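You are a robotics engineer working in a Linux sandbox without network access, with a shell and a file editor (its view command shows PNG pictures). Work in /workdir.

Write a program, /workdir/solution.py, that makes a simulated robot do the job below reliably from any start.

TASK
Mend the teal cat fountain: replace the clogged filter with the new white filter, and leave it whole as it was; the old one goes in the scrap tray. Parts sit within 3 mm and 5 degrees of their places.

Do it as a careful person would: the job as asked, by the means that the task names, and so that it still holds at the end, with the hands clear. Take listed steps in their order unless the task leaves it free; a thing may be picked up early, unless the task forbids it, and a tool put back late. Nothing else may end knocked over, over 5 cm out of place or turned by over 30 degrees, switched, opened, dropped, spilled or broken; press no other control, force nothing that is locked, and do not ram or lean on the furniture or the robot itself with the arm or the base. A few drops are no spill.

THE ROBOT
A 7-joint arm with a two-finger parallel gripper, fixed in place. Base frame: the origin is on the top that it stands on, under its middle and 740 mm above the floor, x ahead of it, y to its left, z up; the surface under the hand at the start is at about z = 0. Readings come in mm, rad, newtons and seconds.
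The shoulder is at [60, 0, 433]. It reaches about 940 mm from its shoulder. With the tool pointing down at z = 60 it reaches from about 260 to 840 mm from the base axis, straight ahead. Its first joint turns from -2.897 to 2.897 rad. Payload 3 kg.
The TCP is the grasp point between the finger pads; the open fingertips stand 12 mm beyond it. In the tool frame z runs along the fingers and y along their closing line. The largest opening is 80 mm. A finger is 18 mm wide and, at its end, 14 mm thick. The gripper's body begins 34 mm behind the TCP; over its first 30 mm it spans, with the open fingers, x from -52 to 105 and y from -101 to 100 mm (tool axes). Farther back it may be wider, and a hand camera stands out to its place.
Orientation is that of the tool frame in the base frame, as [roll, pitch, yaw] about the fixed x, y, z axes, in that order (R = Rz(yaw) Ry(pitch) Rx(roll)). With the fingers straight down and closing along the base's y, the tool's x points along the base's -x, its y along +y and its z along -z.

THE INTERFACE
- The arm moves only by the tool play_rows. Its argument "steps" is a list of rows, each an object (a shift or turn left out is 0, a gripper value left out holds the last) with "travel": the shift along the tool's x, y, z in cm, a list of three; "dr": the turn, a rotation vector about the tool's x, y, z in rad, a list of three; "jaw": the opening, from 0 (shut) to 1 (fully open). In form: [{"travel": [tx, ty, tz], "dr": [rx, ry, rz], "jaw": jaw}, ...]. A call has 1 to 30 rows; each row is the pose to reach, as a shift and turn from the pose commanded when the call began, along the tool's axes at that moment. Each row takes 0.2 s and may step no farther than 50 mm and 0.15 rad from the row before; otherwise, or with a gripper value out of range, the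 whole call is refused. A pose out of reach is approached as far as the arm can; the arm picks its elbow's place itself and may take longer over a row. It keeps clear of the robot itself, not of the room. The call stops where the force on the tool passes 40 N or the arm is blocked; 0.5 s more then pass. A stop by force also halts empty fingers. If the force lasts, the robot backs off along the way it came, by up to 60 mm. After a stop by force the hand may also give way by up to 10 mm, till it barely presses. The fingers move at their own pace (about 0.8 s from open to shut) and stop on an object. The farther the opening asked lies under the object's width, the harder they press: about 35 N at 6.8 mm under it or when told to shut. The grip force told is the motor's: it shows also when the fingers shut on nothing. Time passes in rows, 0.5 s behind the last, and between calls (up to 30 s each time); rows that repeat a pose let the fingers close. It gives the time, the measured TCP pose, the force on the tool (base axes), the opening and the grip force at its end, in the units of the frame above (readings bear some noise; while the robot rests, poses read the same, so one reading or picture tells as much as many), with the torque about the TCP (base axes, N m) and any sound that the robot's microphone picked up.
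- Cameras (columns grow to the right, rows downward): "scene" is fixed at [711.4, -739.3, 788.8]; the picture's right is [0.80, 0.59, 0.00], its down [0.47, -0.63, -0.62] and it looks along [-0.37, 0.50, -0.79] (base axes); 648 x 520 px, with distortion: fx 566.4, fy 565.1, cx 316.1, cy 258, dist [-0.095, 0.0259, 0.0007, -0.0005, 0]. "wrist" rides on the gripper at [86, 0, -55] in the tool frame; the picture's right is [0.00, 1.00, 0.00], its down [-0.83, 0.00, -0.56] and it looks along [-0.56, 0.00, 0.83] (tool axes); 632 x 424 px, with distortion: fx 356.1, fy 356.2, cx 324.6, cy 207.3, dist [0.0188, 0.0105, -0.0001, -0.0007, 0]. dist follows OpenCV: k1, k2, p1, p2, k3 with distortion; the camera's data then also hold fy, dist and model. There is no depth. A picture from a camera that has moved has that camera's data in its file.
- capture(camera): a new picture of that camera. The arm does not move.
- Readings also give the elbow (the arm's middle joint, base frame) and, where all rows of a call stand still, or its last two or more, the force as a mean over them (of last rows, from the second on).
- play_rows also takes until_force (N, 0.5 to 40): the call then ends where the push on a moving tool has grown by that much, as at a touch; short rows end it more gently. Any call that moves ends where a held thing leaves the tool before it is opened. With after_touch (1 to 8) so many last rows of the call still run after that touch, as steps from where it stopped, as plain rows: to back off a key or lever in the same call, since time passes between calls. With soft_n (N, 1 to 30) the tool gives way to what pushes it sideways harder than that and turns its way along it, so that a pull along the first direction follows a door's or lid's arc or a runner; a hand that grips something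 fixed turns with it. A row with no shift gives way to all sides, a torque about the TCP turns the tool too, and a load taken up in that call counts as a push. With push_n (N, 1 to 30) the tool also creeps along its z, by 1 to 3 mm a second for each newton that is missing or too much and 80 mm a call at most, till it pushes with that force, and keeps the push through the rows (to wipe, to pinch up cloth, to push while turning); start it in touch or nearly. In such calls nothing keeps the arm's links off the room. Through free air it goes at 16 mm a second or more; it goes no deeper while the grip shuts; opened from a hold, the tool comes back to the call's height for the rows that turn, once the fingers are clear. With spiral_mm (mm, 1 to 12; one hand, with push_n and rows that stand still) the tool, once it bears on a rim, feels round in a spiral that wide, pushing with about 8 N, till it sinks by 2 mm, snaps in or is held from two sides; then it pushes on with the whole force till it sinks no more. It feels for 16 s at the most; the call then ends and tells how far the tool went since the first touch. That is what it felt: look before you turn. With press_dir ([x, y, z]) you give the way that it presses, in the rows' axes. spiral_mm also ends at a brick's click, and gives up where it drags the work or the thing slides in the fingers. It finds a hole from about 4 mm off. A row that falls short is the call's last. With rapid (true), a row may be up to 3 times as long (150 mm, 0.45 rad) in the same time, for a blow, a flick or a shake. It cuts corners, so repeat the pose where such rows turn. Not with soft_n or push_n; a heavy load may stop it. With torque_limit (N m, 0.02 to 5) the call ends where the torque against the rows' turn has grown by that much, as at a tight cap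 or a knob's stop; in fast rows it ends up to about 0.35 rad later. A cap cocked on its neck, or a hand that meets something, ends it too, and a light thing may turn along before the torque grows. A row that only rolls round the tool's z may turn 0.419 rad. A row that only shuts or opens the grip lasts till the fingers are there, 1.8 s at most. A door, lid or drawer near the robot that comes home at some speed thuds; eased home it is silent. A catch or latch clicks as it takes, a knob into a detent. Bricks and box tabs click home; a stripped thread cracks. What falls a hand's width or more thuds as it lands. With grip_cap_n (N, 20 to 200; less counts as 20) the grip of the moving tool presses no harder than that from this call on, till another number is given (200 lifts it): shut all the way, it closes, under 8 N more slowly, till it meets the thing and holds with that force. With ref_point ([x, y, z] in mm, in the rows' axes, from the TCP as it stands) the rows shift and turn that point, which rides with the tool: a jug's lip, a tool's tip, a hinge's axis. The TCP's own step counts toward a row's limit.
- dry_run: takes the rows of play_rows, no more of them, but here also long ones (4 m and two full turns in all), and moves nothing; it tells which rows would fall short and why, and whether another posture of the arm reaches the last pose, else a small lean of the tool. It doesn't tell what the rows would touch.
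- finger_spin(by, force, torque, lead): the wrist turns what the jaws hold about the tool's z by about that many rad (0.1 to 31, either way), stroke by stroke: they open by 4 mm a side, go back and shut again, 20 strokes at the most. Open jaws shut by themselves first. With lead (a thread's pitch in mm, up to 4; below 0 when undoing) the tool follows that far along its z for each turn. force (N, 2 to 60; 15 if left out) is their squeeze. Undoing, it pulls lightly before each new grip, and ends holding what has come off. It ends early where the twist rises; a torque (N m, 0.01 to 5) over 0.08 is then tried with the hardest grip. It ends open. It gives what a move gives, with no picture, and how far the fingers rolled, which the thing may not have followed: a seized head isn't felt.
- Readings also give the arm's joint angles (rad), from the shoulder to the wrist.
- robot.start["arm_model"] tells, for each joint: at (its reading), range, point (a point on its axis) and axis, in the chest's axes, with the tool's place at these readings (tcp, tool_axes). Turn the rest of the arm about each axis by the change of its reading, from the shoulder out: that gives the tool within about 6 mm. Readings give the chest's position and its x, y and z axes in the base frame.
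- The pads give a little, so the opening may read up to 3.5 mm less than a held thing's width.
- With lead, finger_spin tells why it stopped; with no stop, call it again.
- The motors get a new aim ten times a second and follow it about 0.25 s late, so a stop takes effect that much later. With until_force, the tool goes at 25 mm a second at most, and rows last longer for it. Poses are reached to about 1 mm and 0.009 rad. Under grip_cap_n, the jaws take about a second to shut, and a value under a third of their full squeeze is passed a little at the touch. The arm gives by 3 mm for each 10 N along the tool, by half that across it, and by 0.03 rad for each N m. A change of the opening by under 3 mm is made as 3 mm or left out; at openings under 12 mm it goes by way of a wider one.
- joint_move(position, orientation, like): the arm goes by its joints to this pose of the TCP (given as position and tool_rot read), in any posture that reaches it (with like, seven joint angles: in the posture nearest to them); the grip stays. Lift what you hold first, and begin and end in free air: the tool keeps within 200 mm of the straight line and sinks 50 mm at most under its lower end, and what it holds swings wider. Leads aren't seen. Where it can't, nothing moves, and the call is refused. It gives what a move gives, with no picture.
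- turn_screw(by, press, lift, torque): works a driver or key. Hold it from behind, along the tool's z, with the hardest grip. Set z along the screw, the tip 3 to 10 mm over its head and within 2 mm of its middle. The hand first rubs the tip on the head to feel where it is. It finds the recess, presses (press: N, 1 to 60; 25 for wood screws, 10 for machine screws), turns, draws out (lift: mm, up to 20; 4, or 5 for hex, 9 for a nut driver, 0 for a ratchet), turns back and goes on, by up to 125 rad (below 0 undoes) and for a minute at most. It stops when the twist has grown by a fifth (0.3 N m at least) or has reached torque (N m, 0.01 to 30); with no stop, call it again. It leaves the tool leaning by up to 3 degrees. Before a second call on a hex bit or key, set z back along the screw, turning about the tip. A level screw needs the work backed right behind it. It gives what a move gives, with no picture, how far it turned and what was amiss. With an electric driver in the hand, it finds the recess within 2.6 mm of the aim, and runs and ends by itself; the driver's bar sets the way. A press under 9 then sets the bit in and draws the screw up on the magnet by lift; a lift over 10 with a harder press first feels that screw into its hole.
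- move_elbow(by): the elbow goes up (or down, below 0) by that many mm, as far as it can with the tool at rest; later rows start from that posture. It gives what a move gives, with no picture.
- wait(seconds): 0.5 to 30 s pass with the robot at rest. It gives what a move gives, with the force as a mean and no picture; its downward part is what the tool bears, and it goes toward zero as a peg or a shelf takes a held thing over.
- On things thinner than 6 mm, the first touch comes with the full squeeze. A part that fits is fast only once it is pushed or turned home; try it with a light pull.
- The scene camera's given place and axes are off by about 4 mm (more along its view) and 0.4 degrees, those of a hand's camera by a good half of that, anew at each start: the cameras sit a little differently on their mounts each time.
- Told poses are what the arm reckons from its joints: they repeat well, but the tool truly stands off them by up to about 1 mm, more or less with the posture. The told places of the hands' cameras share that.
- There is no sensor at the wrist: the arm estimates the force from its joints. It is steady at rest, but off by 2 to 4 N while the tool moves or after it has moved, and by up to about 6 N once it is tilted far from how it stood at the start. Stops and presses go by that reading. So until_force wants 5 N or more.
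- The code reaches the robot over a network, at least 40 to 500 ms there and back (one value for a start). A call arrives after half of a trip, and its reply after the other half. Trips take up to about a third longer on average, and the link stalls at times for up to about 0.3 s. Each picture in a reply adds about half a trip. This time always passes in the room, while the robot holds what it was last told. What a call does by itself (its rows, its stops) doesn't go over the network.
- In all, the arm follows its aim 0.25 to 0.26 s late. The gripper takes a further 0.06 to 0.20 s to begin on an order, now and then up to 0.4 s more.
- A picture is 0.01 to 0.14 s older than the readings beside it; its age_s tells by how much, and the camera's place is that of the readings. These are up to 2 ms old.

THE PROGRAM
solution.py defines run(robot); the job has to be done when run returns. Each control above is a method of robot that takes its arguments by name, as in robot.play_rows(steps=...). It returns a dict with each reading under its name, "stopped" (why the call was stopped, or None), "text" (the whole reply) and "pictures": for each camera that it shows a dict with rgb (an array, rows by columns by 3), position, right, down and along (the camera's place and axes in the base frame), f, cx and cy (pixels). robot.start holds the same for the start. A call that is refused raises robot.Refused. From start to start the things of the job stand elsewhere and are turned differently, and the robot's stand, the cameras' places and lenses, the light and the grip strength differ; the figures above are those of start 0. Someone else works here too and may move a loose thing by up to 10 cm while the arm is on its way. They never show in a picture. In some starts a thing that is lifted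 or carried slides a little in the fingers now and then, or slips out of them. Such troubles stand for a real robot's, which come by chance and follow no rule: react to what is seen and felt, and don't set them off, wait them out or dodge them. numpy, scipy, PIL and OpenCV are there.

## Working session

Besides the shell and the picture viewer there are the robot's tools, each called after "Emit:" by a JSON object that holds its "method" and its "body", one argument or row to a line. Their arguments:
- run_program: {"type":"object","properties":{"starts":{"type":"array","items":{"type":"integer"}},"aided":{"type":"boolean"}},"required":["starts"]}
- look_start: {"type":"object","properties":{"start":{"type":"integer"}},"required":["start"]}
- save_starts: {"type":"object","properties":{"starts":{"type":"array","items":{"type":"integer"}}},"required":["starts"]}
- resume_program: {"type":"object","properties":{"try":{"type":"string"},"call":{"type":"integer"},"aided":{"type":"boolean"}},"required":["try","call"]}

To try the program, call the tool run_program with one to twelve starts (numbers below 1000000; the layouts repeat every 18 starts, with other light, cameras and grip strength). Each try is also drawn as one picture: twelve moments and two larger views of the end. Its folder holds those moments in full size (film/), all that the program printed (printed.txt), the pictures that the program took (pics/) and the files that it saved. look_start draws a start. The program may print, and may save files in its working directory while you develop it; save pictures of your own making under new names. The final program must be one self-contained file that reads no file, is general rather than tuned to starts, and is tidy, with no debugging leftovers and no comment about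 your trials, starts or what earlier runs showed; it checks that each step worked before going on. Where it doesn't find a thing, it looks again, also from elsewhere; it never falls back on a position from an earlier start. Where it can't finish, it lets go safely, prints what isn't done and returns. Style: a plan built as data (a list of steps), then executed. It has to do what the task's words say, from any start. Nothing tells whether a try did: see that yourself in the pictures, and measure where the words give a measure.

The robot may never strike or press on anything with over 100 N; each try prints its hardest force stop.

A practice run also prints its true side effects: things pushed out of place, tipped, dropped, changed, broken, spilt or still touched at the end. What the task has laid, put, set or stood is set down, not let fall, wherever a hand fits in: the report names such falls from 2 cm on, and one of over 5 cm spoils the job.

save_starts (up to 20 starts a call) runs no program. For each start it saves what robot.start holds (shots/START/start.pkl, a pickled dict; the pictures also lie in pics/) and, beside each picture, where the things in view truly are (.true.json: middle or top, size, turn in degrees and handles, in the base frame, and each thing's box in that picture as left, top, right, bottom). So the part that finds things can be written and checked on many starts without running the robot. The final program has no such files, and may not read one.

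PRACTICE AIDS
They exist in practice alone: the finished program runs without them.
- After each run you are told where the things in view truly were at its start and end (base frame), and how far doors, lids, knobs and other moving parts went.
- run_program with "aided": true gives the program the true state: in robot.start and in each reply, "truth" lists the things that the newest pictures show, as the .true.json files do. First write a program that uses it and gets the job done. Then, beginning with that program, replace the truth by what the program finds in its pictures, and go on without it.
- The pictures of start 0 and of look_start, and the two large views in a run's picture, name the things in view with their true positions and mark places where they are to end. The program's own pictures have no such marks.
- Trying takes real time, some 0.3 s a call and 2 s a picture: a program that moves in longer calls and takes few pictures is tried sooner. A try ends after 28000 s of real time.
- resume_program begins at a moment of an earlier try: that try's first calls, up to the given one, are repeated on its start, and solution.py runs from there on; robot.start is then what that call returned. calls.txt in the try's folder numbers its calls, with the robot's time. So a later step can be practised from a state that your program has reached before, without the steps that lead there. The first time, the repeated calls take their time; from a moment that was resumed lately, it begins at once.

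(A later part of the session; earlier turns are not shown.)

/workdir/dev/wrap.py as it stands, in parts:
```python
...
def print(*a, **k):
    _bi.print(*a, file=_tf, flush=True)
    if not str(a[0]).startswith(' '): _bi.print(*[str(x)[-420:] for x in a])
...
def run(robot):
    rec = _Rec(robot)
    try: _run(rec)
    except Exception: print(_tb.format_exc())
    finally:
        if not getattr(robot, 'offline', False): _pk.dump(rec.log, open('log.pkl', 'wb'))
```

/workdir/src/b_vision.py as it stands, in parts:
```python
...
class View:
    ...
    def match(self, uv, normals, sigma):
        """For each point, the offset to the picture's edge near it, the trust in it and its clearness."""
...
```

Emit:
{"method": "run_program", "body": {
  "starts": [0,18,36,54,12,30,48,66,13,31],
  "aided": true
}}

```text
start 0: the program ran to its end; ended at 42 s after 20 calls; force stops 3, the hardest at 45 N; side effects: cf spout is still touched; picture: runs/019_start0/film.png
truly, at the start (base frame, mm): cat fountain basin middle [299.0, -180.0, 32.0], turned -76.0 degrees; white filter middle [458.0, -277.0, 16.0], turned -38.0 degrees; drinking dish middle [299.0, -180.0, 85.0], turned -76.0 degrees; pump cover middle [299.0, -180.0, 27.0], turned -76.0 degrees; fountain spout middle [299.0, -180.0, 109.0], turned -76.0 degrees; scrap top [623.0, -351.0, 4.0], turned 102.0 degrees; scrap tray middle [623.0, -351.0, 11.0], turned 102.0 degrees
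truly, at the end (base frame, mm): cat fountain basin middle [299.0, -180.0, 32.0], turned -76.0 degrees; white filter middle [458.0, -277.0, 16.0], turned -38.0 degrees; drinking dish middle [183.0, -377.0, 38.0], turned -74.0 degrees; pump cover middle [299.0, -180.0, 27.0], turned -76.0 degrees; fountain spout middle [184.0, -377.0, 63.0], turned -71.0 degrees; scrap top [623.0, -351.0, 4.0], turned 102.0 degrees; scrap tray middle [623.0, -351.0, 11.0], turned 102.0 degrees
MODE 0
GRIP spout 'pop' [-0.2, 2.1, 1.4]
y1 ''
y2 ''
x2 ''
z5 'snap'
lift 'pop' [-2.2, 2.5, -0.2]
set_aside ('spout',): the arm did not get there (stopped in row 16: the force on the tool passed its limit at 40 N (the readings are from after the stop); the commanded pose is now the measured one)
set_aside ('spout',): the arm did not get there (stopped in row 4: the force on the tool passed its limit at 45 N (the readings are from after the stop); the commanded pose is now the measured one)
set_aside ('spout',): the arm did not get there (stopped in row 4: the force on the tool passed its limit at 40 N (the readings are from after the stop); the commanded pose is now the measured one)
gave up

start 18: the program ran to its end; ended at 45 s after 20 calls; force stops 3, the hardest at 40 N; side effects: cf spout is still touched; picture: runs/019_start18/film.png
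truly, at the start (base frame, mm): cat fountain basin middle [299.0, -180.0, 32.0], turned -76.0 degrees; white filter middle [458.0, -277.0, 16.0], turned -38.0 degrees; drinking dish middle [299.0, -180.0, 85.0], turned -76.0 degrees; pump cover middle [299.0, -180.0, 27.0], turned -76.0 degrees; fountain spout middle [299.0, -180.0, 109.0], turned -76.0 degrees; scrap top [623.0, -351.0, 4.0], turned 102.0 degrees
truly, at the end (base frame, mm): cat fountain basin middle [299.0, -180.0, 32.0], turned -76.0 degrees; white filter middle [458.0, -277.0, 16.0], turned -38.0 degrees; drinking dish middle [186.0, -378.0, 38.0], turned -76.0 degrees; pump cover middle [299.0, -180.0, 27.0], turned -76.0 degrees; fountain spout middle [186.0, -378.0, 63.0], turned -74.0 degrees; scrap top [623.0, -351.0, 4.0], turned 102.0 degrees; scrap tray middle [623.0, -351.0, 11.0], turned 102.0 degrees
MODE 0
GRIP spout 'pop' [1.3, -1.5, -0.5]
y1 ''
y2 ''
x2 ''
z5 'snap, pop'
lift '' [-0.1, -1.5, -3.2]
set_aside ('spout',): the arm did not get there (stopped in row 16: the force on the tool passed its limit at 40 N (the readings are from after the stop); the commanded pose is now the measured one)
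set_aside ('spout',): the arm did not get there (stopped in row 4: the force on the tool passed its limit at 40 N (the readings are from after the stop); the commanded pose is now the measured one)
set_aside ('spout',): the arm did not get there (stopped in row 4: the force on the tool passed its limit at 40 N (the readings are from after the stop); the commanded pose is now the measured one)
gave up

start 36: the program ran to its end; ended at 48 s after 21 calls; force stops 3, the hardest at 40 N; side effects: cf spout is still touched; picture: runs/019_start36/film.png
truly, at the start (base frame, mm): cat fountain basin middle [299.0, -180.0, 32.0], turned -76.0 degrees; white filter middle [458.0, -277.0, 16.0], turned -38.0 degrees; drinking dish middle [299.0, -180.0, 85.0], turned -76.0 degrees; pump cover middle [299.0, -180.0, 27.0], turned -76.0 degrees; fountain spout middle [299.0, -180.0, 109.0], turned -76.0 degrees; scrap top [623.0, -351.0, 4.0], turned 102.0 degrees; leaflet middle [508.0, 45.0, 133.0], turned -35.0 degrees
truly, at the end (base frame, mm): cat fountain basin middle [299.0, -180.0, 32.0], turned -76.0 degrees; white filter middle [458.0, -277.0, 16.0], turned -38.0 degrees; drinking dish middle [186.0, -378.0, 38.0], turned -75.0 degrees; pump cover middle [299.0, -180.0, 27.0], turned -76.0 degrees; fountain spout middle [186.0, -378.0, 63.0], turned -72.0 degrees; scrap top [623.0, -351.0, 4.0], turned 102.0 degrees; scrap tray middle [623.0, -351.0, 11.0], turned 102.0 degrees
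MODE 0
GRIP spout 'pop' [-0.3, 2.9, -1.0]
y1 ''
y2 ''
x2 ''
z5 'snap, pop'
lift '' [0.1, 1.9, -2.8]
set_aside ('spout',): the arm did not get there (stopped in row 16: the force on the tool passed its limit at 40 N (the readings are from after the stop); the commanded pose is now the measured one)
set_aside ('spout',): the arm did not get there (stopped in row 4: the force on the tool passed its limit at 40 N (the readings are from after the stop); the commanded pose is now the measured one)
set_aside ('spout',): the arm did not get there (stopped in row 4: the force on the tool passed its limit at 40 N (the readings are from after the stop); the commanded pose is now the measured one)
gave up

start 54: the program ran to its end; ended at 45 s after 20 calls; force stops 3, the hardest at 44 N; side effects: cf spout is still touched; picture: runs/019_start54/film.png
truly, at the start (base frame, mm): cat fountain basin middle [299.0, -180.0, 32.0], turned -76.0 degrees; white filter middle [458.0, -277.0, 16.0], turned -38.0 degrees; drinking dish middle [299.0, -180.0, 85.0], turned -76.0 degrees; pump cover middle [299.0, -180.0, 27.0], turned -76.0 degrees; fountain spout middle [299.0, -180.0, 109.0], turned -76.0 degrees; scrap top [623.0, -351.0, 4.0], turned 102.0 degrees; scrap tray middle [623.0, -351.0, 11.0], turned 102.0 degrees; leaflet middle [508.0, 45.0, 133.0], turned -35.0 degrees
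truly, at the end (base frame, mm): cat fountain basin middle [299.0, -180.0, 32.0], turned -76.0 degrees; white filter middle [458.0, -277.0, 16.0], turned -38.0 degrees; drinking dish middle [241.0, -361.0, 38.0], turned 14.0 degrees; pump cover middle [299.0, -180.0, 27.0], turned -76.0 degrees; fountain spout middle [241.0, -361.0, 63.0], turned 17.0 degrees
MODE 0
GRIP spout 'pop' [0.2, -0.8, 1.9]
y1 ''
y2 ''
x2 ''
z5 'snap, pop'
lift '' [-0.2, -1.4, -1.9]
set_aside ('spout',): the arm did not get there (stopped in row 22: the force on the tool passed its limit at 40 N (the readings are from after the stop); the commanded pose is now the measured one)
set_aside ('spout',): the arm did not get there (stopped in row 4: the force on the tool passed its limit at 44 N (the readings are from after the stop); the commanded pose is now the measured one)
set_aside ('spout',): the arm did not get there (stopped in row 4: the force on the tool passed its limit at 40 N (the readings are from after the stop); the commanded pose is now the measured one)
gave up

start 12: the program ran to its end; ended at 71 s after 38 calls; force stops 0; side effects: cf riser is still touched; picture: runs/019_start12/film.png
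truly, at the start (base frame, mm): cat fountain basin middle [453.0, 86.0, 32.0], turned -36.0 degrees; white filter middle [492.0, 301.0, 16.0], turned -92.0 degrees; drinking dish middle [453.0, 86.0, 85.0], turned -36.0 degrees; pump cover middle [453.0, 86.0, 27.0], turned -36.0 degrees; fountain spout middle [453.0, 86.0, 109.0], turned -36.0 degrees; scrap top [727.0, 230.0, 4.0], turned 52.0 degrees; leaflet middle [451.0, 476.0, 133.0], turned 1.0 degrees
truly, at the end (base frame, mm): cat fountain basin middle [453.0, 86.0, 32.0], turned -36.0 degrees; white filter middle [492.0, 301.0, 16.0], turned -92.0 degrees; drinking dish middle [672.0, 17.0, 10.0], turned -66.0 degrees; pump cover middle [453.0, 86.0, 27.0], turned -36.0 degrees; riser pipe middle [453.0, 86.0, 86.0], turned -36.0 degrees; fountain spout middle [457.0, -108.0, 12.0], turned 24.0 degrees; scrap top [727.0, 230.0, 4.0], turned 52.0 degrees; scrap tray middle [727.0, 230.0, 11.0], turned 52.0 degrees; leaflet middle [451.0, 476.0, 133.0], turned 1.0 degrees
MODE 2
GRIP spout '' [-0.6, -4.8, -0.1]
lift 'pop' [-1.2, 0.6, -0.8]
GRIP riser pipe '' [-0.1, 0.6, 0.3]
lift 'pop' [-1.0, -1.1, -0.7]

start 30: the program ran to its end; ended at 66 s after 27 calls; force stops 0; side effects: none; picture: runs/019_start30/film.png
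truly, at the start (base frame, mm): cat fountain basin middle [453.0, 86.0, 32.0], turned -36.0 degrees; white filter middle [492.0, 301.0, 16.0], turned -92.0 degrees; drinking dish middle [453.0, 86.0, 85.0], turned -36.0 degrees; pump cover middle [453.0, 86.0, 27.0], turned -36.0 degrees; fountain spout middle [453.0, 86.0, 109.0], turned -36.0 degrees; scrap top [727.0, 230.0, 4.0], turned 52.0 degrees
truly, at the end (base frame, mm): cat fountain basin middle [453.0, 86.0, 32.0], turned -36.0 degrees; white filter middle [492.0, 301.0, 16.0], turned -92.0 degrees; drinking dish middle [453.0, 85.0, 85.0], turned -41.0 degrees; pump cover middle [453.0, 86.0, 27.0], turned -36.0 degrees; riser pipe middle [453.0, 86.0, 78.0], turned -36.0 degrees; fountain spout middle [636.0, 73.0, 12.0], turned 114.0 degrees; scrap top [727.0, 230.0, 4.0], turned 52.0 degrees; scrap tray middle [727.0, 230.0, 11.0], turned 52.0 degrees; leaflet middle [451.0, 476.0, 133.0], turned 1.0 degrees
MODE 2
GRIP spout '' [-0.6, -3.1, 0.0]
lift 'pop' [-1.3, -0.1, 0.2]
set_aside ('dish',): the dish slipped out of the fingers
set_aside ('dish',): the hand cannot get at the dish
set_aside ('dish',): the hand cannot get at the dish
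gave up

start 48: the program ran to its end; ended at 74 s after 36 calls; force stops 0; side effects: cf riser is still touched; picture: runs/019_start48/film.png
truly, at the start (base frame, mm): cat fountain basin middle [453.0, 86.0, 32.0], turned -36.0 degrees; white filter middle [492.0, 301.0, 16.0], turned -92.0 degrees; drinking dish middle [453.0, 86.0, 85.0], turned -36.0 degrees; pump cover middle [453.0, 86.0, 27.0], turned -36.0 degrees; fountain spout middle [453.0, 86.0, 109.0], turned -36.0 degrees; scrap top [727.0, 230.0, 4.0], turned 52.0 degrees
truly, at the end (base frame, mm): cat fountain basin middle [453.0, 86.0, 32.0], turned -36.0 degrees; white filter middle [492.0, 301.0, 16.0], turned -92.0 degrees; drinking dish middle [671.0, 18.0, 10.0], turned -66.0 degrees; pump cover middle [453.0, 86.0, 27.0], turned -36.0 degrees; riser pipe middle [453.0, 86.0, 86.0], turned -36.0 degrees; fountain spout middle [439.0, -89.0, 12.0], turned 24.0 degrees; scrap top [727.0, 230.0, 4.0], turned 52.0 degrees; scrap tray middle [727.0, 230.0, 11.0], turned 52.0 degrees; leaflet middle [451.0, 476.0, 133.0], turned 1.0 degrees
MODE 2
GRIP spout '' [0.2, -3.8, 1.4]
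lift 'pop' [2.1, -2.4, 0.7]
GRIP riser pipe '' [1.8, -2.9, 2.2]
lift 'pop' [1.7, -2.2, 0.8]

start 66: the program ran to its end; ended at 72 s after 39 calls; force stops 0; side effects: cf riser is still touched; picture: runs/019_start66/film.png
truly, at the start (base frame, mm): cat fountain basin middle [453.0, 85.0, 32.0], turned -36.0 degrees; white filter middle [492.0, 301.0, 16.0], turned -92.0 degrees; drinking dish middle [453.0, 85.0, 85.0], turned -36.0 degrees; pump cover middle [453.0, 85.0, 27.0], turned -36.0 degrees; fountain spout middle [453.0, 85.0, 109.0], turned -36.0 degrees; scrap top [727.0, 229.0, 4.0], turned 52.0 degrees; scrap tray middle [727.0, 229.0, 11.0], turned 52.0 degrees
truly, at the end (base frame, mm): cat fountain basin middle [453.0, 85.0, 32.0], turned -36.0 degrees; white filter middle [492.0, 301.0, 16.0], turned -92.0 degrees; drinking dish middle [672.0, 17.0, 10.0], turned -71.0 degrees; pump cover middle [453.0, 85.0, 27.0], turned -36.0 degrees; riser pipe middle [454.0, 85.0, 86.0], turned -36.0 degrees; fountain spout middle [457.0, -107.0, 12.0], turned 23.0 degrees; scrap top [727.0, 229.0, 4.0], turned 52.0 degrees; scrap tray middle [727.0, 229.0, 11.0], turned 52.0 degrees; leaflet middle [452.0, 476.0, 133.0], turned 1.0 degrees
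MODE 0
GRIP spout '' [0.4, -0.4, 0.7]
y1 ''
y2 ''
x2 ''
z5 ''
lift 'pop' [0.7, -0.6, -2.3]
GRIP riser pipe '' [0.3, -0.1, 0.8]
lift 'pop' [0.1, -0.6, -2.4]

start 13: the program ran to its end; ended at 72 s after 39 calls; force stops 0; side effects: cf riser is still touched; picture: runs/019_start13/film.png
truly, at the start (base frame, mm): cat fountain basin middle [293.0, 363.0, 32.0], turned 18.0 degrees; white filter middle [487.0, 453.0, 16.0], turned -154.0 degrees; drinking dish middle [293.0, 363.0, 85.0], turned 18.0 degrees; pump cover middle [293.0, 363.0, 27.0], turned 18.0 degrees; fountain spout middle [293.0, 363.0, 109.0], turned 18.0 degrees; scrap top [393.0, 659.0, 4.0], turned 69.0 degrees; leaflet middle [49.0, 531.0, 133.0], turned 31.0 degrees; scrap tray middle [393.0, 659.0, 11.0], turned 69.0 degrees
truly, at the end (base frame, mm): cat fountain basin middle [293.0, 363.0, 32.0], turned 18.0 degrees; white filter middle [487.0, 453.0, 16.0], turned -154.0 degrees; drinking dish middle [528.0, 306.0, 10.0], turned 18.0 degrees; pump cover middle [293.0, 363.0, 27.0], turned 18.0 degrees; riser pipe middle [293.0, 363.0, 85.0], turned 18.0 degrees; fountain spout middle [402.0, 217.0, 12.0], turned 78.0 degrees; scrap top [393.0, 659.0, 4.0], turned 69.0 degrees; leaflet middle [49.0, 531.0, 133.0], turned 31.0 degrees; scrap tray middle [393.0, 659.0, 11.0], turned 69.0 degrees
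MODE 0
GRIP spout '' [-0.1, 1.7, 1.0]
y1 ''
y2 ''
x2 ''
z5 ''
lift 'pop' [0.7, 0.8, 0.1]
GRIP riser pipe '' [0.6, 2.5, 2.0]
lift 'pop' [0.5, 1.1, -0.7]

start 31: the program ran to its end; ended at 75 s after 36 calls; force stops 0; side effects: cf riser is still touched; picture: runs/019_start31/film.png
truly, at the start (base frame, mm): cat fountain basin middle [293.0, 363.0, 32.0], turned 18.0 degrees; white filter middle [487.0, 453.0, 16.0], turned -154.0 degrees; drinking dish middle [293.0, 363.0, 85.0], turned 18.0 degrees; pump cover middle [293.0, 363.0, 27.0], turned 18.0 degrees; fountain spout middle [293.0, 363.0, 109.0], turned 18.0 degrees; scrap top [393.0, 659.0, 4.0], turned 69.0 degrees; leaflet middle [49.0, 531.0, 133.0], turned 31.0 degrees; soap dish middle [-283.0, 255.0, 12.0], turned 33.0 degrees
truly, at the end (base frame, mm): cat fountain basin middle [293.0, 363.0, 32.0], turned 18.0 degrees; white filter middle [487.0, 453.0, 16.0], turned -154.0 degrees; drinking dish middle [528.0, 306.0, 10.0], turned 18.0 degrees; pump cover middle [293.0, 363.0, 27.0], turned 18.0 degrees; riser pipe middle [293.0, 363.0, 86.0], turned 18.0 degrees; fountain spout middle [402.0, 218.0, 12.0], turned 78.0 degrees; scrap top [393.0, 659.0, 4.0], turned 69.0 degrees; leaflet middle [49.0, 531.0, 133.0], turned 31.0 degrees; scrap tray middle [393.0, 659.0, 11.0], turned 69.0 degrees
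MODE 1
GRIP spout '' [2.7, -0.3, 3.6]
lift 'pop' [2.2, 1.4, -0.2]
GRIP riser pipe '' [0.9, -0.1, 0.5]
lift 'pop' [1.8, 0.1, -0.7]
```

```bash
cd /workdir; sed -i "s/if not getattr(robot, 'offline', False): _pk.dump/_pk.dump/" dev/wrap.py; cat > dev/x1.py <<'EOF'
import numpy as np
def run(robot):
    print([np.round(x,2).tolist() for x in robot.start['arm_model']['range']])
    def show(tag, r): print(tag, r['time'], r['position'], r['joint angles'], r['ft_force'], r['width'], r.get('heard'), (r['stopped'] or '')[:70]); return r
    def go(tag, rows, **k): return show(tag, robot.play_rows(steps=rows, **k))
    T=lambda z,x=0,y=0,**k: dict(travel=[x/10,y/10,z/10],**k)
    show('start', robot.start)
    go('still', [{}]); go('still', [{}]*3); show('wait', robot.wait(seconds=1))
    go('jaw', [dict(jaw=38/80)]*2); go('jaw', [dict(jaw=34/80)]*2); go('still', [{}])
    go('jaw', [dict(jaw=29/80)]*2); go('still', [{}]);  go('jaw', [dict(jaw=0)]*2); go('still', [{}])
    robot.capture(camera='wrist')
    go('up', [T(-1)]*2); go('up', [T(-1)]*2); go('up', [T(-1)]*2)
EOF
cp dev/x1.py solution.py
```

```text
(no output)
```

Emit:
{"method": "resume_program", "body": {
  "try": "014_start0",
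  "call": 10,
  "aided": true
}}

```text
start 0: the program ran to its end; ended at 37 s after 14 calls; force stops 0; side effects: cf spout is still touched; picture: runs/020_start0/film.png
truly, at the start (base frame, mm): cat fountain basin middle [299.0, -180.0, 32.0], turned -76.0 degrees; white filter middle [458.0, -277.0, 16.0], turned -38.0 degrees; drinking dish middle [299.0, -180.0, 85.0], turned -76.0 degrees; pump cover middle [299.0, -180.0, 27.0], turned -76.0 degrees; fountain spout middle [299.0, -180.0, 109.0], turned -76.0 degrees; scrap top [623.0, -351.0, 4.0], turned 102.0 degrees; scrap tray middle [623.0, -351.0, 11.0], turned 102.0 degrees
truly, at the end (base frame, mm): cat fountain basin middle [299.0, -180.0, 32.0], turned -76.0 degrees; white filter middle [458.0, -277.0, 16.0], turned -38.0 degrees; drinking dish middle [299.0, -180.0, 85.0], turned -76.0 degrees; pump cover middle [299.0, -180.0, 27.0], turned -76.0 degrees; fountain spout middle [299.0, -179.0, 112.0], turned -75.0 degrees; scrap top [623.0, -351.0, 4.0], turned 102.0 degrees; leaflet middle [508.0, 45.0, 133.0], turned -35.0 degrees; scrap tray middle [623.0, -351.0, 11.0], turned 102.0 degrees
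[[-2.86, 2.86], [-1.73, 1.73], [-2.86, 2.86], [0.1, 3.04], [-2.86, 2.86], [-0.58, 3.12], [-3.65, 2.08]]
start 23.7 [300.0, -180.1, 109.4] [-0.644, 0.316, 0.0, 2.946, -0.002, -0.119, 0.003] [-1.9, 4.0, 2.0] 54.9 None 
still 24.5 [300.1, -180.1, 109.6] [-0.644, 0.314, 0.0, 2.946, -0.002, -0.119, 0.003] [-1.8, 4.1, 2.1] 54.9 None 
still 25.7 [300.1, -180.1, 109.6] [-0.644, 0.314, 0.0, 2.946, -0.002, -0.119, 0.003] [-1.9, 3.9, 2.1] 54.9 None 
wait 27.3 [300.1, -180.1, 109.6] [-0.644, 0.314, 0.0, 2.946, -0.002, -0.119, 0.003] [-1.9, 4.1, 2.2] 54.9 None 
jaw 28.5 [300.1, -180.1, 109.5] [-0.644, 0.316, 0.0, 2.946, -0.002, -0.119, 0.003] [-2.0, 4.0, 2.0] 38.1 None 
jaw 29.5 [300.0, -180.1, 109.5] [-0.644, 0.316, 0.0, 2.946, -0.002, -0.119, 0.003] [-1.7, 4.0, 2.0] 33.9 None 
still 30.3 [300.1, -180.1, 109.5] [-0.644, 0.316, 0.0, 2.946, -0.002, -0.119, 0.003] [-2.0, 3.9, 2.1] 33.9 None 
jaw 31.5 [300.0, -180.3, 109.5] [-0.654, 0.316, 0.005, 2.946, -0.005, -0.119, 0.005] [-2.2, 4.2, 4.4] 31.1 None 
still 32.3 [300.0, -180.3, 109.5] [-0.661, 0.316, 0.01, 2.946, -0.007, -0.119, 0.005] [-1.8, 3.5, 2.5] 31.1 None 
jaw 33.3 [299.9, -180.3, 109.5] [-0.674, 0.316, 0.019, 2.946, -0.012, -0.119, 0.005] [-0.8, 3.3, 1.7] 31.1 None 
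still 34.1 [300.0, -180.3, 109.6] [-0.679, 0.316, 0.023, 2.946, -0.014, -0.119, 0.005] [-1.1, 2.7, 1.4] 31.1 None 
up 35.3 [299.9, -180.2, 110.9] [-0.661, 0.309, 0.012, 2.948, -0.009, -0.113, 0.005] [0.3, 2.1, -0.6] 31.1 pop 
up 36.3 [300.0, -180.2, 111.8] [-0.661, 0.304, 0.01, 2.95, -0.007, -0.112, 0.005] [0.3, 1.5, -1.5] 31.1 None 
up 37.3 [300.1, -180.3, 112.8] [-0.661, 0.3, 0.012, 2.951, -0.007, -0.108, 0.005] [0.1, 2.7, 0.2] 31.1 None
```

```bash
cd /workdir; f(){ cut -c1-330 | sed 's/rot \[[^]]*\] //; s/q \[[^]]*\] //; s/; the commanded pose.*//'; }; grep -B7 -A12 slipped runs/014_start8/printed.txt | f; echo; grep -B5 -A3 slipped runs/019_start30/trace.txt | f; echo; grep -B8 -A22 -m1 "in the way" runs/014_start3/printed.txt | f
```

```text
  #52 t104  n3  p [435.0, 38.4, 36.4] F [ 0.   0.5 -0.4] w 56.6  
  #53 t105  n3  p [435.0, 38.4, 36.4] F [ 0.5  0.6 -3.5] w 56.6  
  #54 t106  n3  p [435.0, 38.3, 38.5] F [ 0.2  0.1 -1.3] w 56.6  {'heard': 'pop'}
POP pump cover slow step 3 force before 3.3
  #55 t108  n4  p [434.7, 37.9, 116.6] F [ 0.2 -0.3 -1.4] w 56.6  
    free_spot [ 384.1 -197.9    0. ] 0.0s
  #56 t110  n14  p [406.8, -153.1, 116.6] F [ 0.7 -1.  -1.3] w 6.7 stopped in row 7: the held thing left the tool
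set_aside ('pump cover',): the pump cover slipped out of the fingers
  #57 t115  n22  p [407.1, -152.7, 116.3] F [-0.2  0.1 -0.8] w 79.9  
  #58 t116  n3  p [406.4, -153.3, 79.0] F [-0.8 -0.2 -1.1] w 79.9  
  #59 pic wrist
    search r20 pump cover [ 424.  -142.3    0. ] tilt 0.0 col 0.96 [0.2, 0.18, 0.18, 0.16, 0.16] 0.2s
    search r130 pump cover [ 426.4 -135.1    0.8] tilt 0.0 col 1.00 [0.59, 0.21, 0.2, 0.16, 0.13] 0.9s
  #60 t119  n4  p [426.3, -134.4, 78.9] F [ 0.  -0.1 -0.6] w 79.9  
  #61 pic wrist
    search r20 pump cover [ 426.6 -135.2    0.8] tilt 0.0 col 1.00 [0.58, 0.56, 0.52, 0.4, 0.39] 0.2s
  #62 t122  n11 {'until_force': 6.0} p [426.9, -135.5, 28.8] F [-0.3  0.5  0.3] w 79.9  
  #63 t124  n2  p [426.9, -135.5, 28.8] F [-0.3  0.4  0.4] w 56.2  
  #64 t125  n3  p [426.5, -134.6, 59.0] F [-0.1  0.5 -1.1] w 56.2  
    free_spot [ 384.1 -197.9    0. ] 0.0s

    search r20 basin [452.8  85.   -0.1] tilt 0.0 col 0.14 [0.72, 0.72, 0.34] 0.4s
    search r6 dish [452.8  84.9  74.8] tilt 0.2 col 0.51 [0.75, 0.75] 0.1s
  #25 t62  n11 {'until_force': 6.0} p [452.9, 85.0, 91.0] F [ 0.4 -1.4  0.1] w 56.5  
  #26 t65  n2  p [452.9, 85.0, 91.0] F [ 0.4 -1.4  0.2] w 33.8  
  #27 t66  n4  p [452.7, 84.3, 149.2] F [-1.3 -1.6 -0.3] w 24.1 stopped in row 4: the held thing left the tool
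set_aside ('dish',): the dish slipped out of the fingers
set_aside ('dish',): the hand cannot get at the dish
set_aside ('dish',): the hand cannot get at the dish
gave up

  #39 t81  n22  p [236.7, 644.4, 128.4] F [0.9 0.  0.9] w 12.7  
  #40 t85  n16  p [275.0, 684.0, 66.3] F [ 1.9 -0.5  0.6] w 12.7  
  #41 pic wrist
    measure_held HELD riser pipe [ 0.6 -0.  42.2] lean 0.0 agree 0.06 0.6s
  #42 t87  n8 {'until_force': 6} p [275.4, 684.1, 61.5] F [ 3.  -2.2  1.6] w 12.7 stopped in row 4: touch 
  #43 t89  n6 {'until_force': 9} p [275.1, 683.9, 61.4] F [ 1.5 -2.   1.7] w 12.7 stopped in row 3: touch 
    lower short 19.2 0.0s
  #44 t90  n3  p [275.1, 683.3, 111.0] F [ 2.5  0.4 -1.2] w 12.7  
set_aside ('riser pipe',): something is in the way of the riser pipe
    free_spot [-47.9 522.1   0. ] 0.0s
  #45 t95  n22  p [114.9, 635.0, 126.1] F [ 2.1 -0.1  1.5] w 12.7  
  #46 t100  n22  p [-46.6, 524.1, 126.6] F [ 1.4 -1.8 -0.3] w 12.7  
  #47 t102  n7  p [-47.7, 522.5, 67.7] F [ 1.4 -1.8  0.2] w 12.7  
  #48 pic wrist
    measure_held HELD riser pipe [ 7.1 -0.1 53.2] lean 9.5 agree 0.39 0.6s
  #49 t106  n10 {'until_force': 6} p [-49.3, 521.9, 63.3] F [ 1.7 -1.3  0.5] w 12.7 stopped in row 9: touch 
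  #50 t107  n4 {'until_force': 9} p [-49.3, 522.2, 63.2] F [ 0.8 -0.7  2.1] w 12.7 stopped in row 3: touch 
    lower short 9.4 0.0s
  #51 t108  n3  p [-49.4, 521.8, 113.2] F [ 2.  -1.2 -0.2] w 12.7  
set_aside ('riser pipe',): something is in the way of the riser pipe
    free_spot [456.1  90.1   0. ] 0.0s
  #52 t114  n22  p [147.6, 493.1, 413.0] F [ 2.  -0.3  0. ] w 12.7  
  #53 t119  n22  p [456.9, 88.6, 412.9] F [0.6 0.6 0.5] w 12.7  
  #54 t123  n13  p [456.3, 89.0, 78.6] F [ 0.7 -1.1  0.6] w 12.7  
  #55 pic wrist
    measure_held HELD riser pipe [ 1.2 -0.6 61.2] lean 0.9 agree 0.69 0.6s
  #56 t127  n11 {'until_force': 6} p [456.3, 90.6, 60.9] F [ 1.7 -0.9  1.4] w 12.7 stopped in row 11: touch 
    lower short -0.5 0.0s
  #57 t128  n2  p [456.2, 90.7, 60.8] F [ 1.9 -0.7  1. ] w 26.7  
  #58 t129  n3  p [455.8, 89.6, 110.7] F [ 1.5 -0.8  0.3] w 26.7  
  #59 pic wrist
```

```bash
cd /workdir; grep -h HELD runs/01[149]*/printed.txt runs/01[69]*/trace.txt | sed 's/measure_held HELD //' | python -c "
import sys,re
G={'spout':14,'dish':16,'riser pipe':42,'pump cover':29,'clogged filter':29,'white filter':28}
n=0
for l in sys.stdin:
    m=re.match(r'\s*(.*) \[(.*)\] lean (\S+) agree (\S+)',l); v=list(map(float,m[2].split())); n+=1
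    if abs(v[0])>1.2 or abs(v[2]-G[m[1]])>1.3 or abs(float(m[3]))>2 or float(m[4])<0.42: print(l.rstrip())
print(n)"; grep -c HELD runs/014*/printed.txt
```

```text
    pump cover [-1.3  0.2 28.8] lean -0.4 agree 0.68 0.0s
    spout [ 1.5 -0.7 12.8] lean 6.8 agree 0.61 0.0s
    spout [ 2.2 -0.4 12.6] lean 6.7 agree 0.62 0.0s
    spout [ 1.4  0.  12.9] lean 0.2 agree 0.68 0.0s
    spout [ 2.2  0.1 12.5] lean 7.6 agree 0.65 0.5s
    spout [ 3.  -0.1 12.4] lean 7.7 agree 0.59 0.0s
    spout [ 0.8  0.4 13.6] lean 3.1 agree 0.70 0.0s
    spout [ 1.4 -0.3 14.1] lean 0.4 agree 0.61 0.0s
    pump cover [-1.4 -0.2 29.9] lean -0.2 agree 0.69 0.0s
    white filter [-3.5 -0.4 28.2] lean -5.4 agree 0.54 0.0s
    spout [ 1.8 -0.3 12.7] lean 0.6 agree 0.69 0.0s
    spout [ 1.5  0.3 13.1] lean 0.0 agree 0.68 0.0s
    riser pipe [-0.7  0.3 52.9] lean -0.5 agree 0.60 0.6s
    spout [ 3.2  0.4 12.8] lean 2.6 agree 0.66 0.0s
    riser pipe [ 0.6 -0.  42.2] lean 0.0 agree 0.06 0.6s
    riser pipe [ 7.1 -0.1 53.2] lean 9.5 agree 0.39 0.6s
    riser pipe [ 1.2 -0.6 61.2] lean 0.9 agree 0.69 0.6s
    white filter [-0.2 -0.1 29.9] lean -0.0 agree 0.51 0.6s
    spout [ 1.3  0.2 12.8] lean 2.0 agree 0.73 0.0s
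    spout [ 1.9  0.2 12.4] lean 5.9 agree 0.69 0.0s
    spout [ 2.   0.1 12.1] lean 6.0 agree 0.73 0.0s
    white filter [ 0.8 -0.2 27.6] lean 0.0 agree 0.39 0.5s
    pump cover [-1.5  0.1 28. ] lean -0.1 agree 0.64 0.0s
    pump cover [-3.6 -0.  33.2] lean 3.3 agree 0.56 0.6s
    spout [ 1.5 -0.2 12.5] lean 0.5 agree 0.67 0.0s
    spout [ 1.1  0.1 12.7] lean 0.7 agree 0.62 0.0s
    spout [ 1.7 -0.  12.5] lean 0.5 agree 0.68 0.0s
    spout [ 1.8  0.1 12.6] lean 2.0 agree 0.62 0.0s
    spout [ 1.8  0.5 13.1] lean 1.9 agree 0.65 0.0s
156
runs/014_start0/printed.txt:2
runs/014_start1/printed.txt:14
runs/014_start10/printed.txt:14
runs/014_start11/printed.txt:10
runs/014_start12/printed.txt:11
runs/014_start13/printed.txt:10
runs/014_start14/printed.txt:10
runs/014_start2/printed.txt:3
runs/014_start3/printed.txt:16
runs/014_start4/printed.txt:11
runs/014_start8/printed.txt:9
runs/014_start9/printed.txt:10
```

```bash
cd /workdir; ls runs/014_start2/pics | grep png | tail -12 | tr '\n' ' '; for s in 1 3 10; do echo; echo $s; grep -B1 "HELD spout" runs/014_start$s/printed.txt | grep -v '^--' | tr '\n' ' ' | sed 's/measure_held HELD//g; s/pic wrist//g; s/  */ /g'; done; python - <<'EOF'
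import glob
for s in (1,3,10,2):
    fs=sorted(glob.glob(f'/workdir/runs/014_start{s}/pics/*.png'))
    n=[l.split()[0] for l in open(f'/workdir/runs/014_start{s}/printed.txt') if ' pic ' in l]
    print(s,len(fs),len(n),[(a,b[-13:-4]) for a,b in zip(n,fs[2:])][-12:])
EOF
```

```text
126_wrist.png 129_wrist.png 131_wrist.png 133_wrist.png 136_wrist.png 138_wrist.png 140_wrist.png 143_wrist.png 145_wrist.png 147_wrist.png 150_wrist.png 152_wrist.png 
1
 #17 spout [ 0.2 -0.5 13.7] lean 0.1 agree 0.63 0.0s #130 spout [ 0.7 -0.3 13.3] lean 1.5 agree 0.64 0.0s #134 spout [ 1.5 -0.7 12.8] lean 6.8 agree 0.61 0.0s #136 spout [ 2.2 -0.4 12.6] lean 6.7 agree 0.62 0.0s #147 spout [ 0.4 -0.5 12.8] lean 1.6 agree 0.68 0.0s #151 spout [ 0.2 -0.3 13.1] lean 1.9 agree 0.63 0.0s 
3
 #17 spout [ 0.7 0.2 13.3] lean 0.4 agree 0.73 0.0s #156 spout [ 0.5 0. 13.1] lean 0.2 agree 0.69 0.0s #160 spout [ 1.3 0.2 12.8] lean 2.0 agree 0.73 0.0s #164 spout [ 1.9 0.2 12.4] lean 5.9 agree 0.69 0.0s #166 spout [ 2. 0.1 12.1] lean 6.0 agree 0.73 0.0s #177 spout [ 0.6 0.5 13.4] lean 0.0 agree 0.67 0.0s 
10
 #18 spout [ 1.4 0. 12.9] lean 0.2 agree 0.68 0.0s #128 spout [ 0.4 0.4 13.2] lean 0.3 agree 0.69 0.0s #132 spout [ 2.2 0.1 12.5] lean 7.6 agree 0.65 0.5s #135 spout [ 3. -0.1 12.4] lean 7.7 agree 0.59 0.0s #147 spout [ 0. 0.4 13.4] lean 0.2 agree 0.67 0.0s #151 spout [ 0.8 0.4 13.6] lean 3.1 agree 0.70 0.0s 1 40 38 [('#112', '139_wrist'), ('#114', '142_wrist'), ('#119', '147_wrist'), ('#123', '152_wrist'), ('#125', '154_wrist'), ('#130', '160_wrist'), ('#134', '164_wrist'), ('#136', '166_wrist'), ('#140', '171_wrist'), ('#142', '173_wrist'), ('#147', '178_wrist'), ('#151', '183_wrist')]
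3 43 41 [('#138', '173_wrist'), ('#140', '175_wrist'), ('#145', '181_wrist'), ('#149', '185_wrist'), ('#151', '188_wrist'), ('#156', '193_wrist'), ('#160', '197_wrist'), ('#164', '202_wrist'), ('#166', '204_wrist'), ('#170', '208_wrist'), ('#172', '210_wrist'), ('#177', '216_wrist')]
10 40 38 [('#108', '134_wrist'), ('#110', '137_wrist'), ('#115', '143_wrist'), ('#119', '147_wrist'), ('#122', '151_wrist'), ('#128', '158_wrist'), ('#132', '162_wrist'), ('#135', '166_wrist'), ('#139', '170_wrist'), ('#141', '172_wrist'), ('#147', '179_wrist'), ('#151', '183_wrist')]
2 51 49 [('#95', '126_wrist'), ('#97', '129_wrist'), ('#99', '131_wrist'), ('#101', '133_wrist'), ('#103', '136_wrist'), ('#105', '138_wrist'), ('#107', '140_wrist'), ('#109', '143_wrist'), ('#111', '145_wrist'), ('#113', '147_wrist'), ('#115', '150_wrist'), ('#117', '152_wrist')]
```

```bash
cd /workdir; grep -A1 "#12[89] \|#13[01] " runs/014_start10/printed.txt | cut -c1-150 | head -8; cat > dev/x1.py <<'EOF'
import numpy as np
def run(robot):
    def show(tag, r): print(tag, r['time'], r['position'], r['tool_rot'], r['ft_force'], r['width'], r.get('heard'), (r['stopped'] or '')); return r
    def go(tag, rows, **k): return show(tag, robot.play_rows(steps=rows, **k))
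    T=lambda z,x=0,y=0,**k: dict(travel=[x/10,y/10,z/10],**k)
    r = robot.dry_run(steps=[T(-50), T(-50, 900)]); print({k: v for k, v in r.items() if k != 'text'})
    r = robot.dry_run(steps=[T(-50), T(-50, 10)]); print({k: v for k, v in r.items() if k != 'text'})
    go('near', [T(12, -1.0), T(22, -1.0), T(22, -1.0)])
    r = go('spiral', [{}], push_n=16, spiral_mm=3); print({k: v for k, v in r.items() if k not in robot.start})
    go('still', [{}])
    go('up', [T(-3)]*2); go('up', [T(-3)]*2); go('up', [T(-3)]*2); 
    r = robot.capture(camera='wrist'); print([t for t in r['truth'] if 'spout' in t['name']])
EOF
cp dev/x1.py solution.py
```

```text
  #128 pic wrist
    measure_held HELD spout [ 0.4  0.4 13.2] lean 0.3 agree 0.69 0.0s
--
  #129 t269  n10 {'until_force': 6} p [265.5, 348.2, 119.4] rot [-3.14, 0.0, -2.09] q [ 1.4  0.4 -0.2  2.6  0.6  0.2 -0.5] F [-0.5 -0.6  1.6] w 30.7 s
  #130 t271  n4 {'until_force': 9} p [265.7, 348.2, 119.0] rot [-3.14, 0.0, -2.09] q [ 1.4  0.4 -0.2  2.6  0.6  0.2 -0.5] F [ 0.3 -1.7  1.5] w 30.7 st
    lower short 8.9 0.0s
  #131 t272  n2  p [265.8, 348.3, 146.7] rot [-3.14, 0.0, -2.1] q [ 1.5  0.3 -0.4  2.7  0.5  0.2 -0.4] F [-2.5 -0.4  0.2] w 30.7  
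fit ('spout',): the spout did not go home
```

Emit:
{"method": "resume_program", "body": {
  "try": "014_start10",
  "call": 128,
  "aided": true
}}

```text
start 10: the program ran to its end; ended at 277 s after 9 calls; force stops 0; side effects: cf spout is still touched; picture: runs/021_start10/film.png
truly, at the start (base frame, mm): cat fountain basin middle [266.0, 347.0, 32.0], turned -4.0 degrees; white filter middle [355.0, 635.0, 16.0], turned -43.0 degrees; drinking dish middle [266.0, 347.0, 85.0], turned -4.0 degrees; pump cover middle [266.0, 347.0, 27.0], turned -4.0 degrees; fountain spout middle [266.0, 347.0, 109.0], turned -4.0 degrees; scrap top [197.0, 765.0, 4.0], turned 26.0 degrees; leaflet middle [-72.0, 536.0, 133.0], turned 42.0 degrees; scrap tray middle [197.0, 765.0, 11.0], turned 26.0 degrees
truly, at the end (base frame, mm): cat fountain basin middle [265.0, 348.0, 32.0], turned -3.0 degrees; drinking dish middle [266.0, 348.0, 85.0], turned -2.0 degrees; pump cover middle [265.0, 348.0, 27.0], turned -4.0 degrees; riser pipe middle [265.0, 348.0, 78.0], turned -3.0 degrees; fountain spout middle [265.0, 348.0, 118.0], turned -2.0 degrees; clogged filter middle [195.0, 750.0, 20.0], turned 72.0 degrees; scrap top [197.0, 765.0, 4.0], turned 26.0 degrees; leaflet middle [-80.0, 538.0, 133.0], turned 44.0 degrees; scrap tray middle [197.0, 765.0, 11.0], turned 26.0 degrees
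_top_z': [0.0, 22.0]}], 'pictures': {}}
{'stopped': None, 'every row is in reach': '', 'truth': [{'name': 'cat fountain basin', 'centre': [265.0, 348.0, 32.0], 'size': [184.0, 184.0, 63.0], 'yaw': -3.0, 'tilt': 0, 'foot_top_z': [0.0, 63.0]}, {'name': 'white filter', 'centre': [265.0, 348.0, 23.0], 'size': [45.0, 45.0, 32.0], 'yaw': -43.0, 'tilt': 0, 'foot_top_z': [7.0, 39.0]}, {'name': 'drinking dish', 'centre': [266.0, 348.0, 85.0], 'size': [129.0, 129.0, 20.0], 'yaw': -2.0, 'tilt': 0, 'foot_top_z': [75.0, 95.0]}, {'name': 'pump cover', 'centre': [265.0, 348.0, 27.0], 'size': [56.0, 56.0, 39.0], 'yaw': -4.0, 'tilt': 0, 'foot_top_z': [7.0, 46.0]}, {'name': 'riser pipe', 'centre': [265.0, 348.0, 78.0], 'size': [35.0, 35.0, 62.0], 'yaw': -3.0, 'tilt': 0, 'foot_top_z': [47.0, 109.0]}, {'name': 'fountain spout', 'centre': [265.0, 348.0, 145.0], 'size': [32.0, 32.0, 24.0], 'yaw': -3.0, 'tilt': 0, 'foot_top_z': [133.0, 157.0]}, {'name': 'clogged filter', 'centre': [195.0, 750.0, 20.0], 'size': [45.0, 45.0, 32.0], 'yaw': 72.0, 'tilt': 0, 'foot_top_z': [4.0, 36.0]}, {'name': 'scrap', 'top': [197.0, 765.0, 4.0], 'size': [114.0, 94.0], 'yaw': 26.0}, {'name': 'leaflet', 'centre': [-80.0, 538.0, 133.0], 'size': [420.0, 193.0, 265.0], 'yaw': 44.0, 'tilt': 0, 'foot_top_z': [0.0, 265.0]}, {'name': 'scrap tray', 'centre': [197.0, 765.0, 11.0], 'size': [120.0, 100.0, 22.0], 'yaw': 26.0, 'tilt': 0, 'foot_top_z': [0.0, 22.0]}], 'pictures': {}}
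near 268.3 [265.1, 348.4, 125.4] [-3.141, 0.002, -2.094] [-1.1, 0.2, -1.0] 30.7 None 
spiral 271.9 [265.3, 347.5, 109.9] [3.142, 0.01, -2.095] [-1.7, -1.9, 0.6] 30.7 snap stopped in row 1: it sank and bears again, or is held from two sides; the commanded pose is now the measured one
{'mean force': [-0.89, -2.76, 6.66], "joints allow a turn about the tool's z of": [2.967, -4.538], 'the tool went since the first touch': [0.1, -1.0, -10.0], 'heard': 'snap', 'stopped in row 1': 'it sank and bears again, or is held from two sides; the commanded pose is now the measured one'}
still 272.9 [265.4, 347.4, 109.9] [3.14, 0.01, -2.095] [-1.7, -1.5, 0.2] 30.7 None 
up 274.1 [265.2, 347.4, 109.9] [3.14, 0.01, -2.095] [-0.4, -0.7, -9.7] 30.6 None 
up 275.3 [265.5, 347.9, 116.0] [3.142, 0.01, -2.095] [-1.4, -1.8, 0.3] 30.6 pop 
up 276.5 [265.7, 348.0, 119.1] [3.141, 0.011, -2.093] [0.3, -1.3, -0.9] 30.6 None 
[{'name': 'fountain spout', 'centre': [265.0, 348.0, 118.0], 'size': [32.0, 32.0, 24.0], 'yaw': -2.0, 'tilt': 0, 'foot_top_z': [106.0, 130.0]}]
```

```bash
cd /workdir; python dev/mont.py pics/a.png runs/014_start2/pics/136_wrist.png runs/014_start2/pics/138_wrist.png runs/014_start10/pics/158_wrist.png runs/014_start10/pics/162_wrist.png -c 2; cat dev/mont.py | head -8
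```

```text
import sys, pickle, glob, numpy as np, cv2
def mont(files, out, cols=3, scale=1.0, crop=None):
    ims=[]
    for f in files:
        if f.endswith('.pkl'): im=pickle.load(open(f,'rb'))['rgb'][:,:,::-1].copy()
        else: im=cv2.imread(f)
        if crop: im=im[crop[1]:crop[3],crop[0]:crop[2]]
        im=cv2.resize(im,None,fx=scale,fy=scale,interpolation=cv2.INTER_CUBIC if scale>1 else cv2.INTER_AREA)
```

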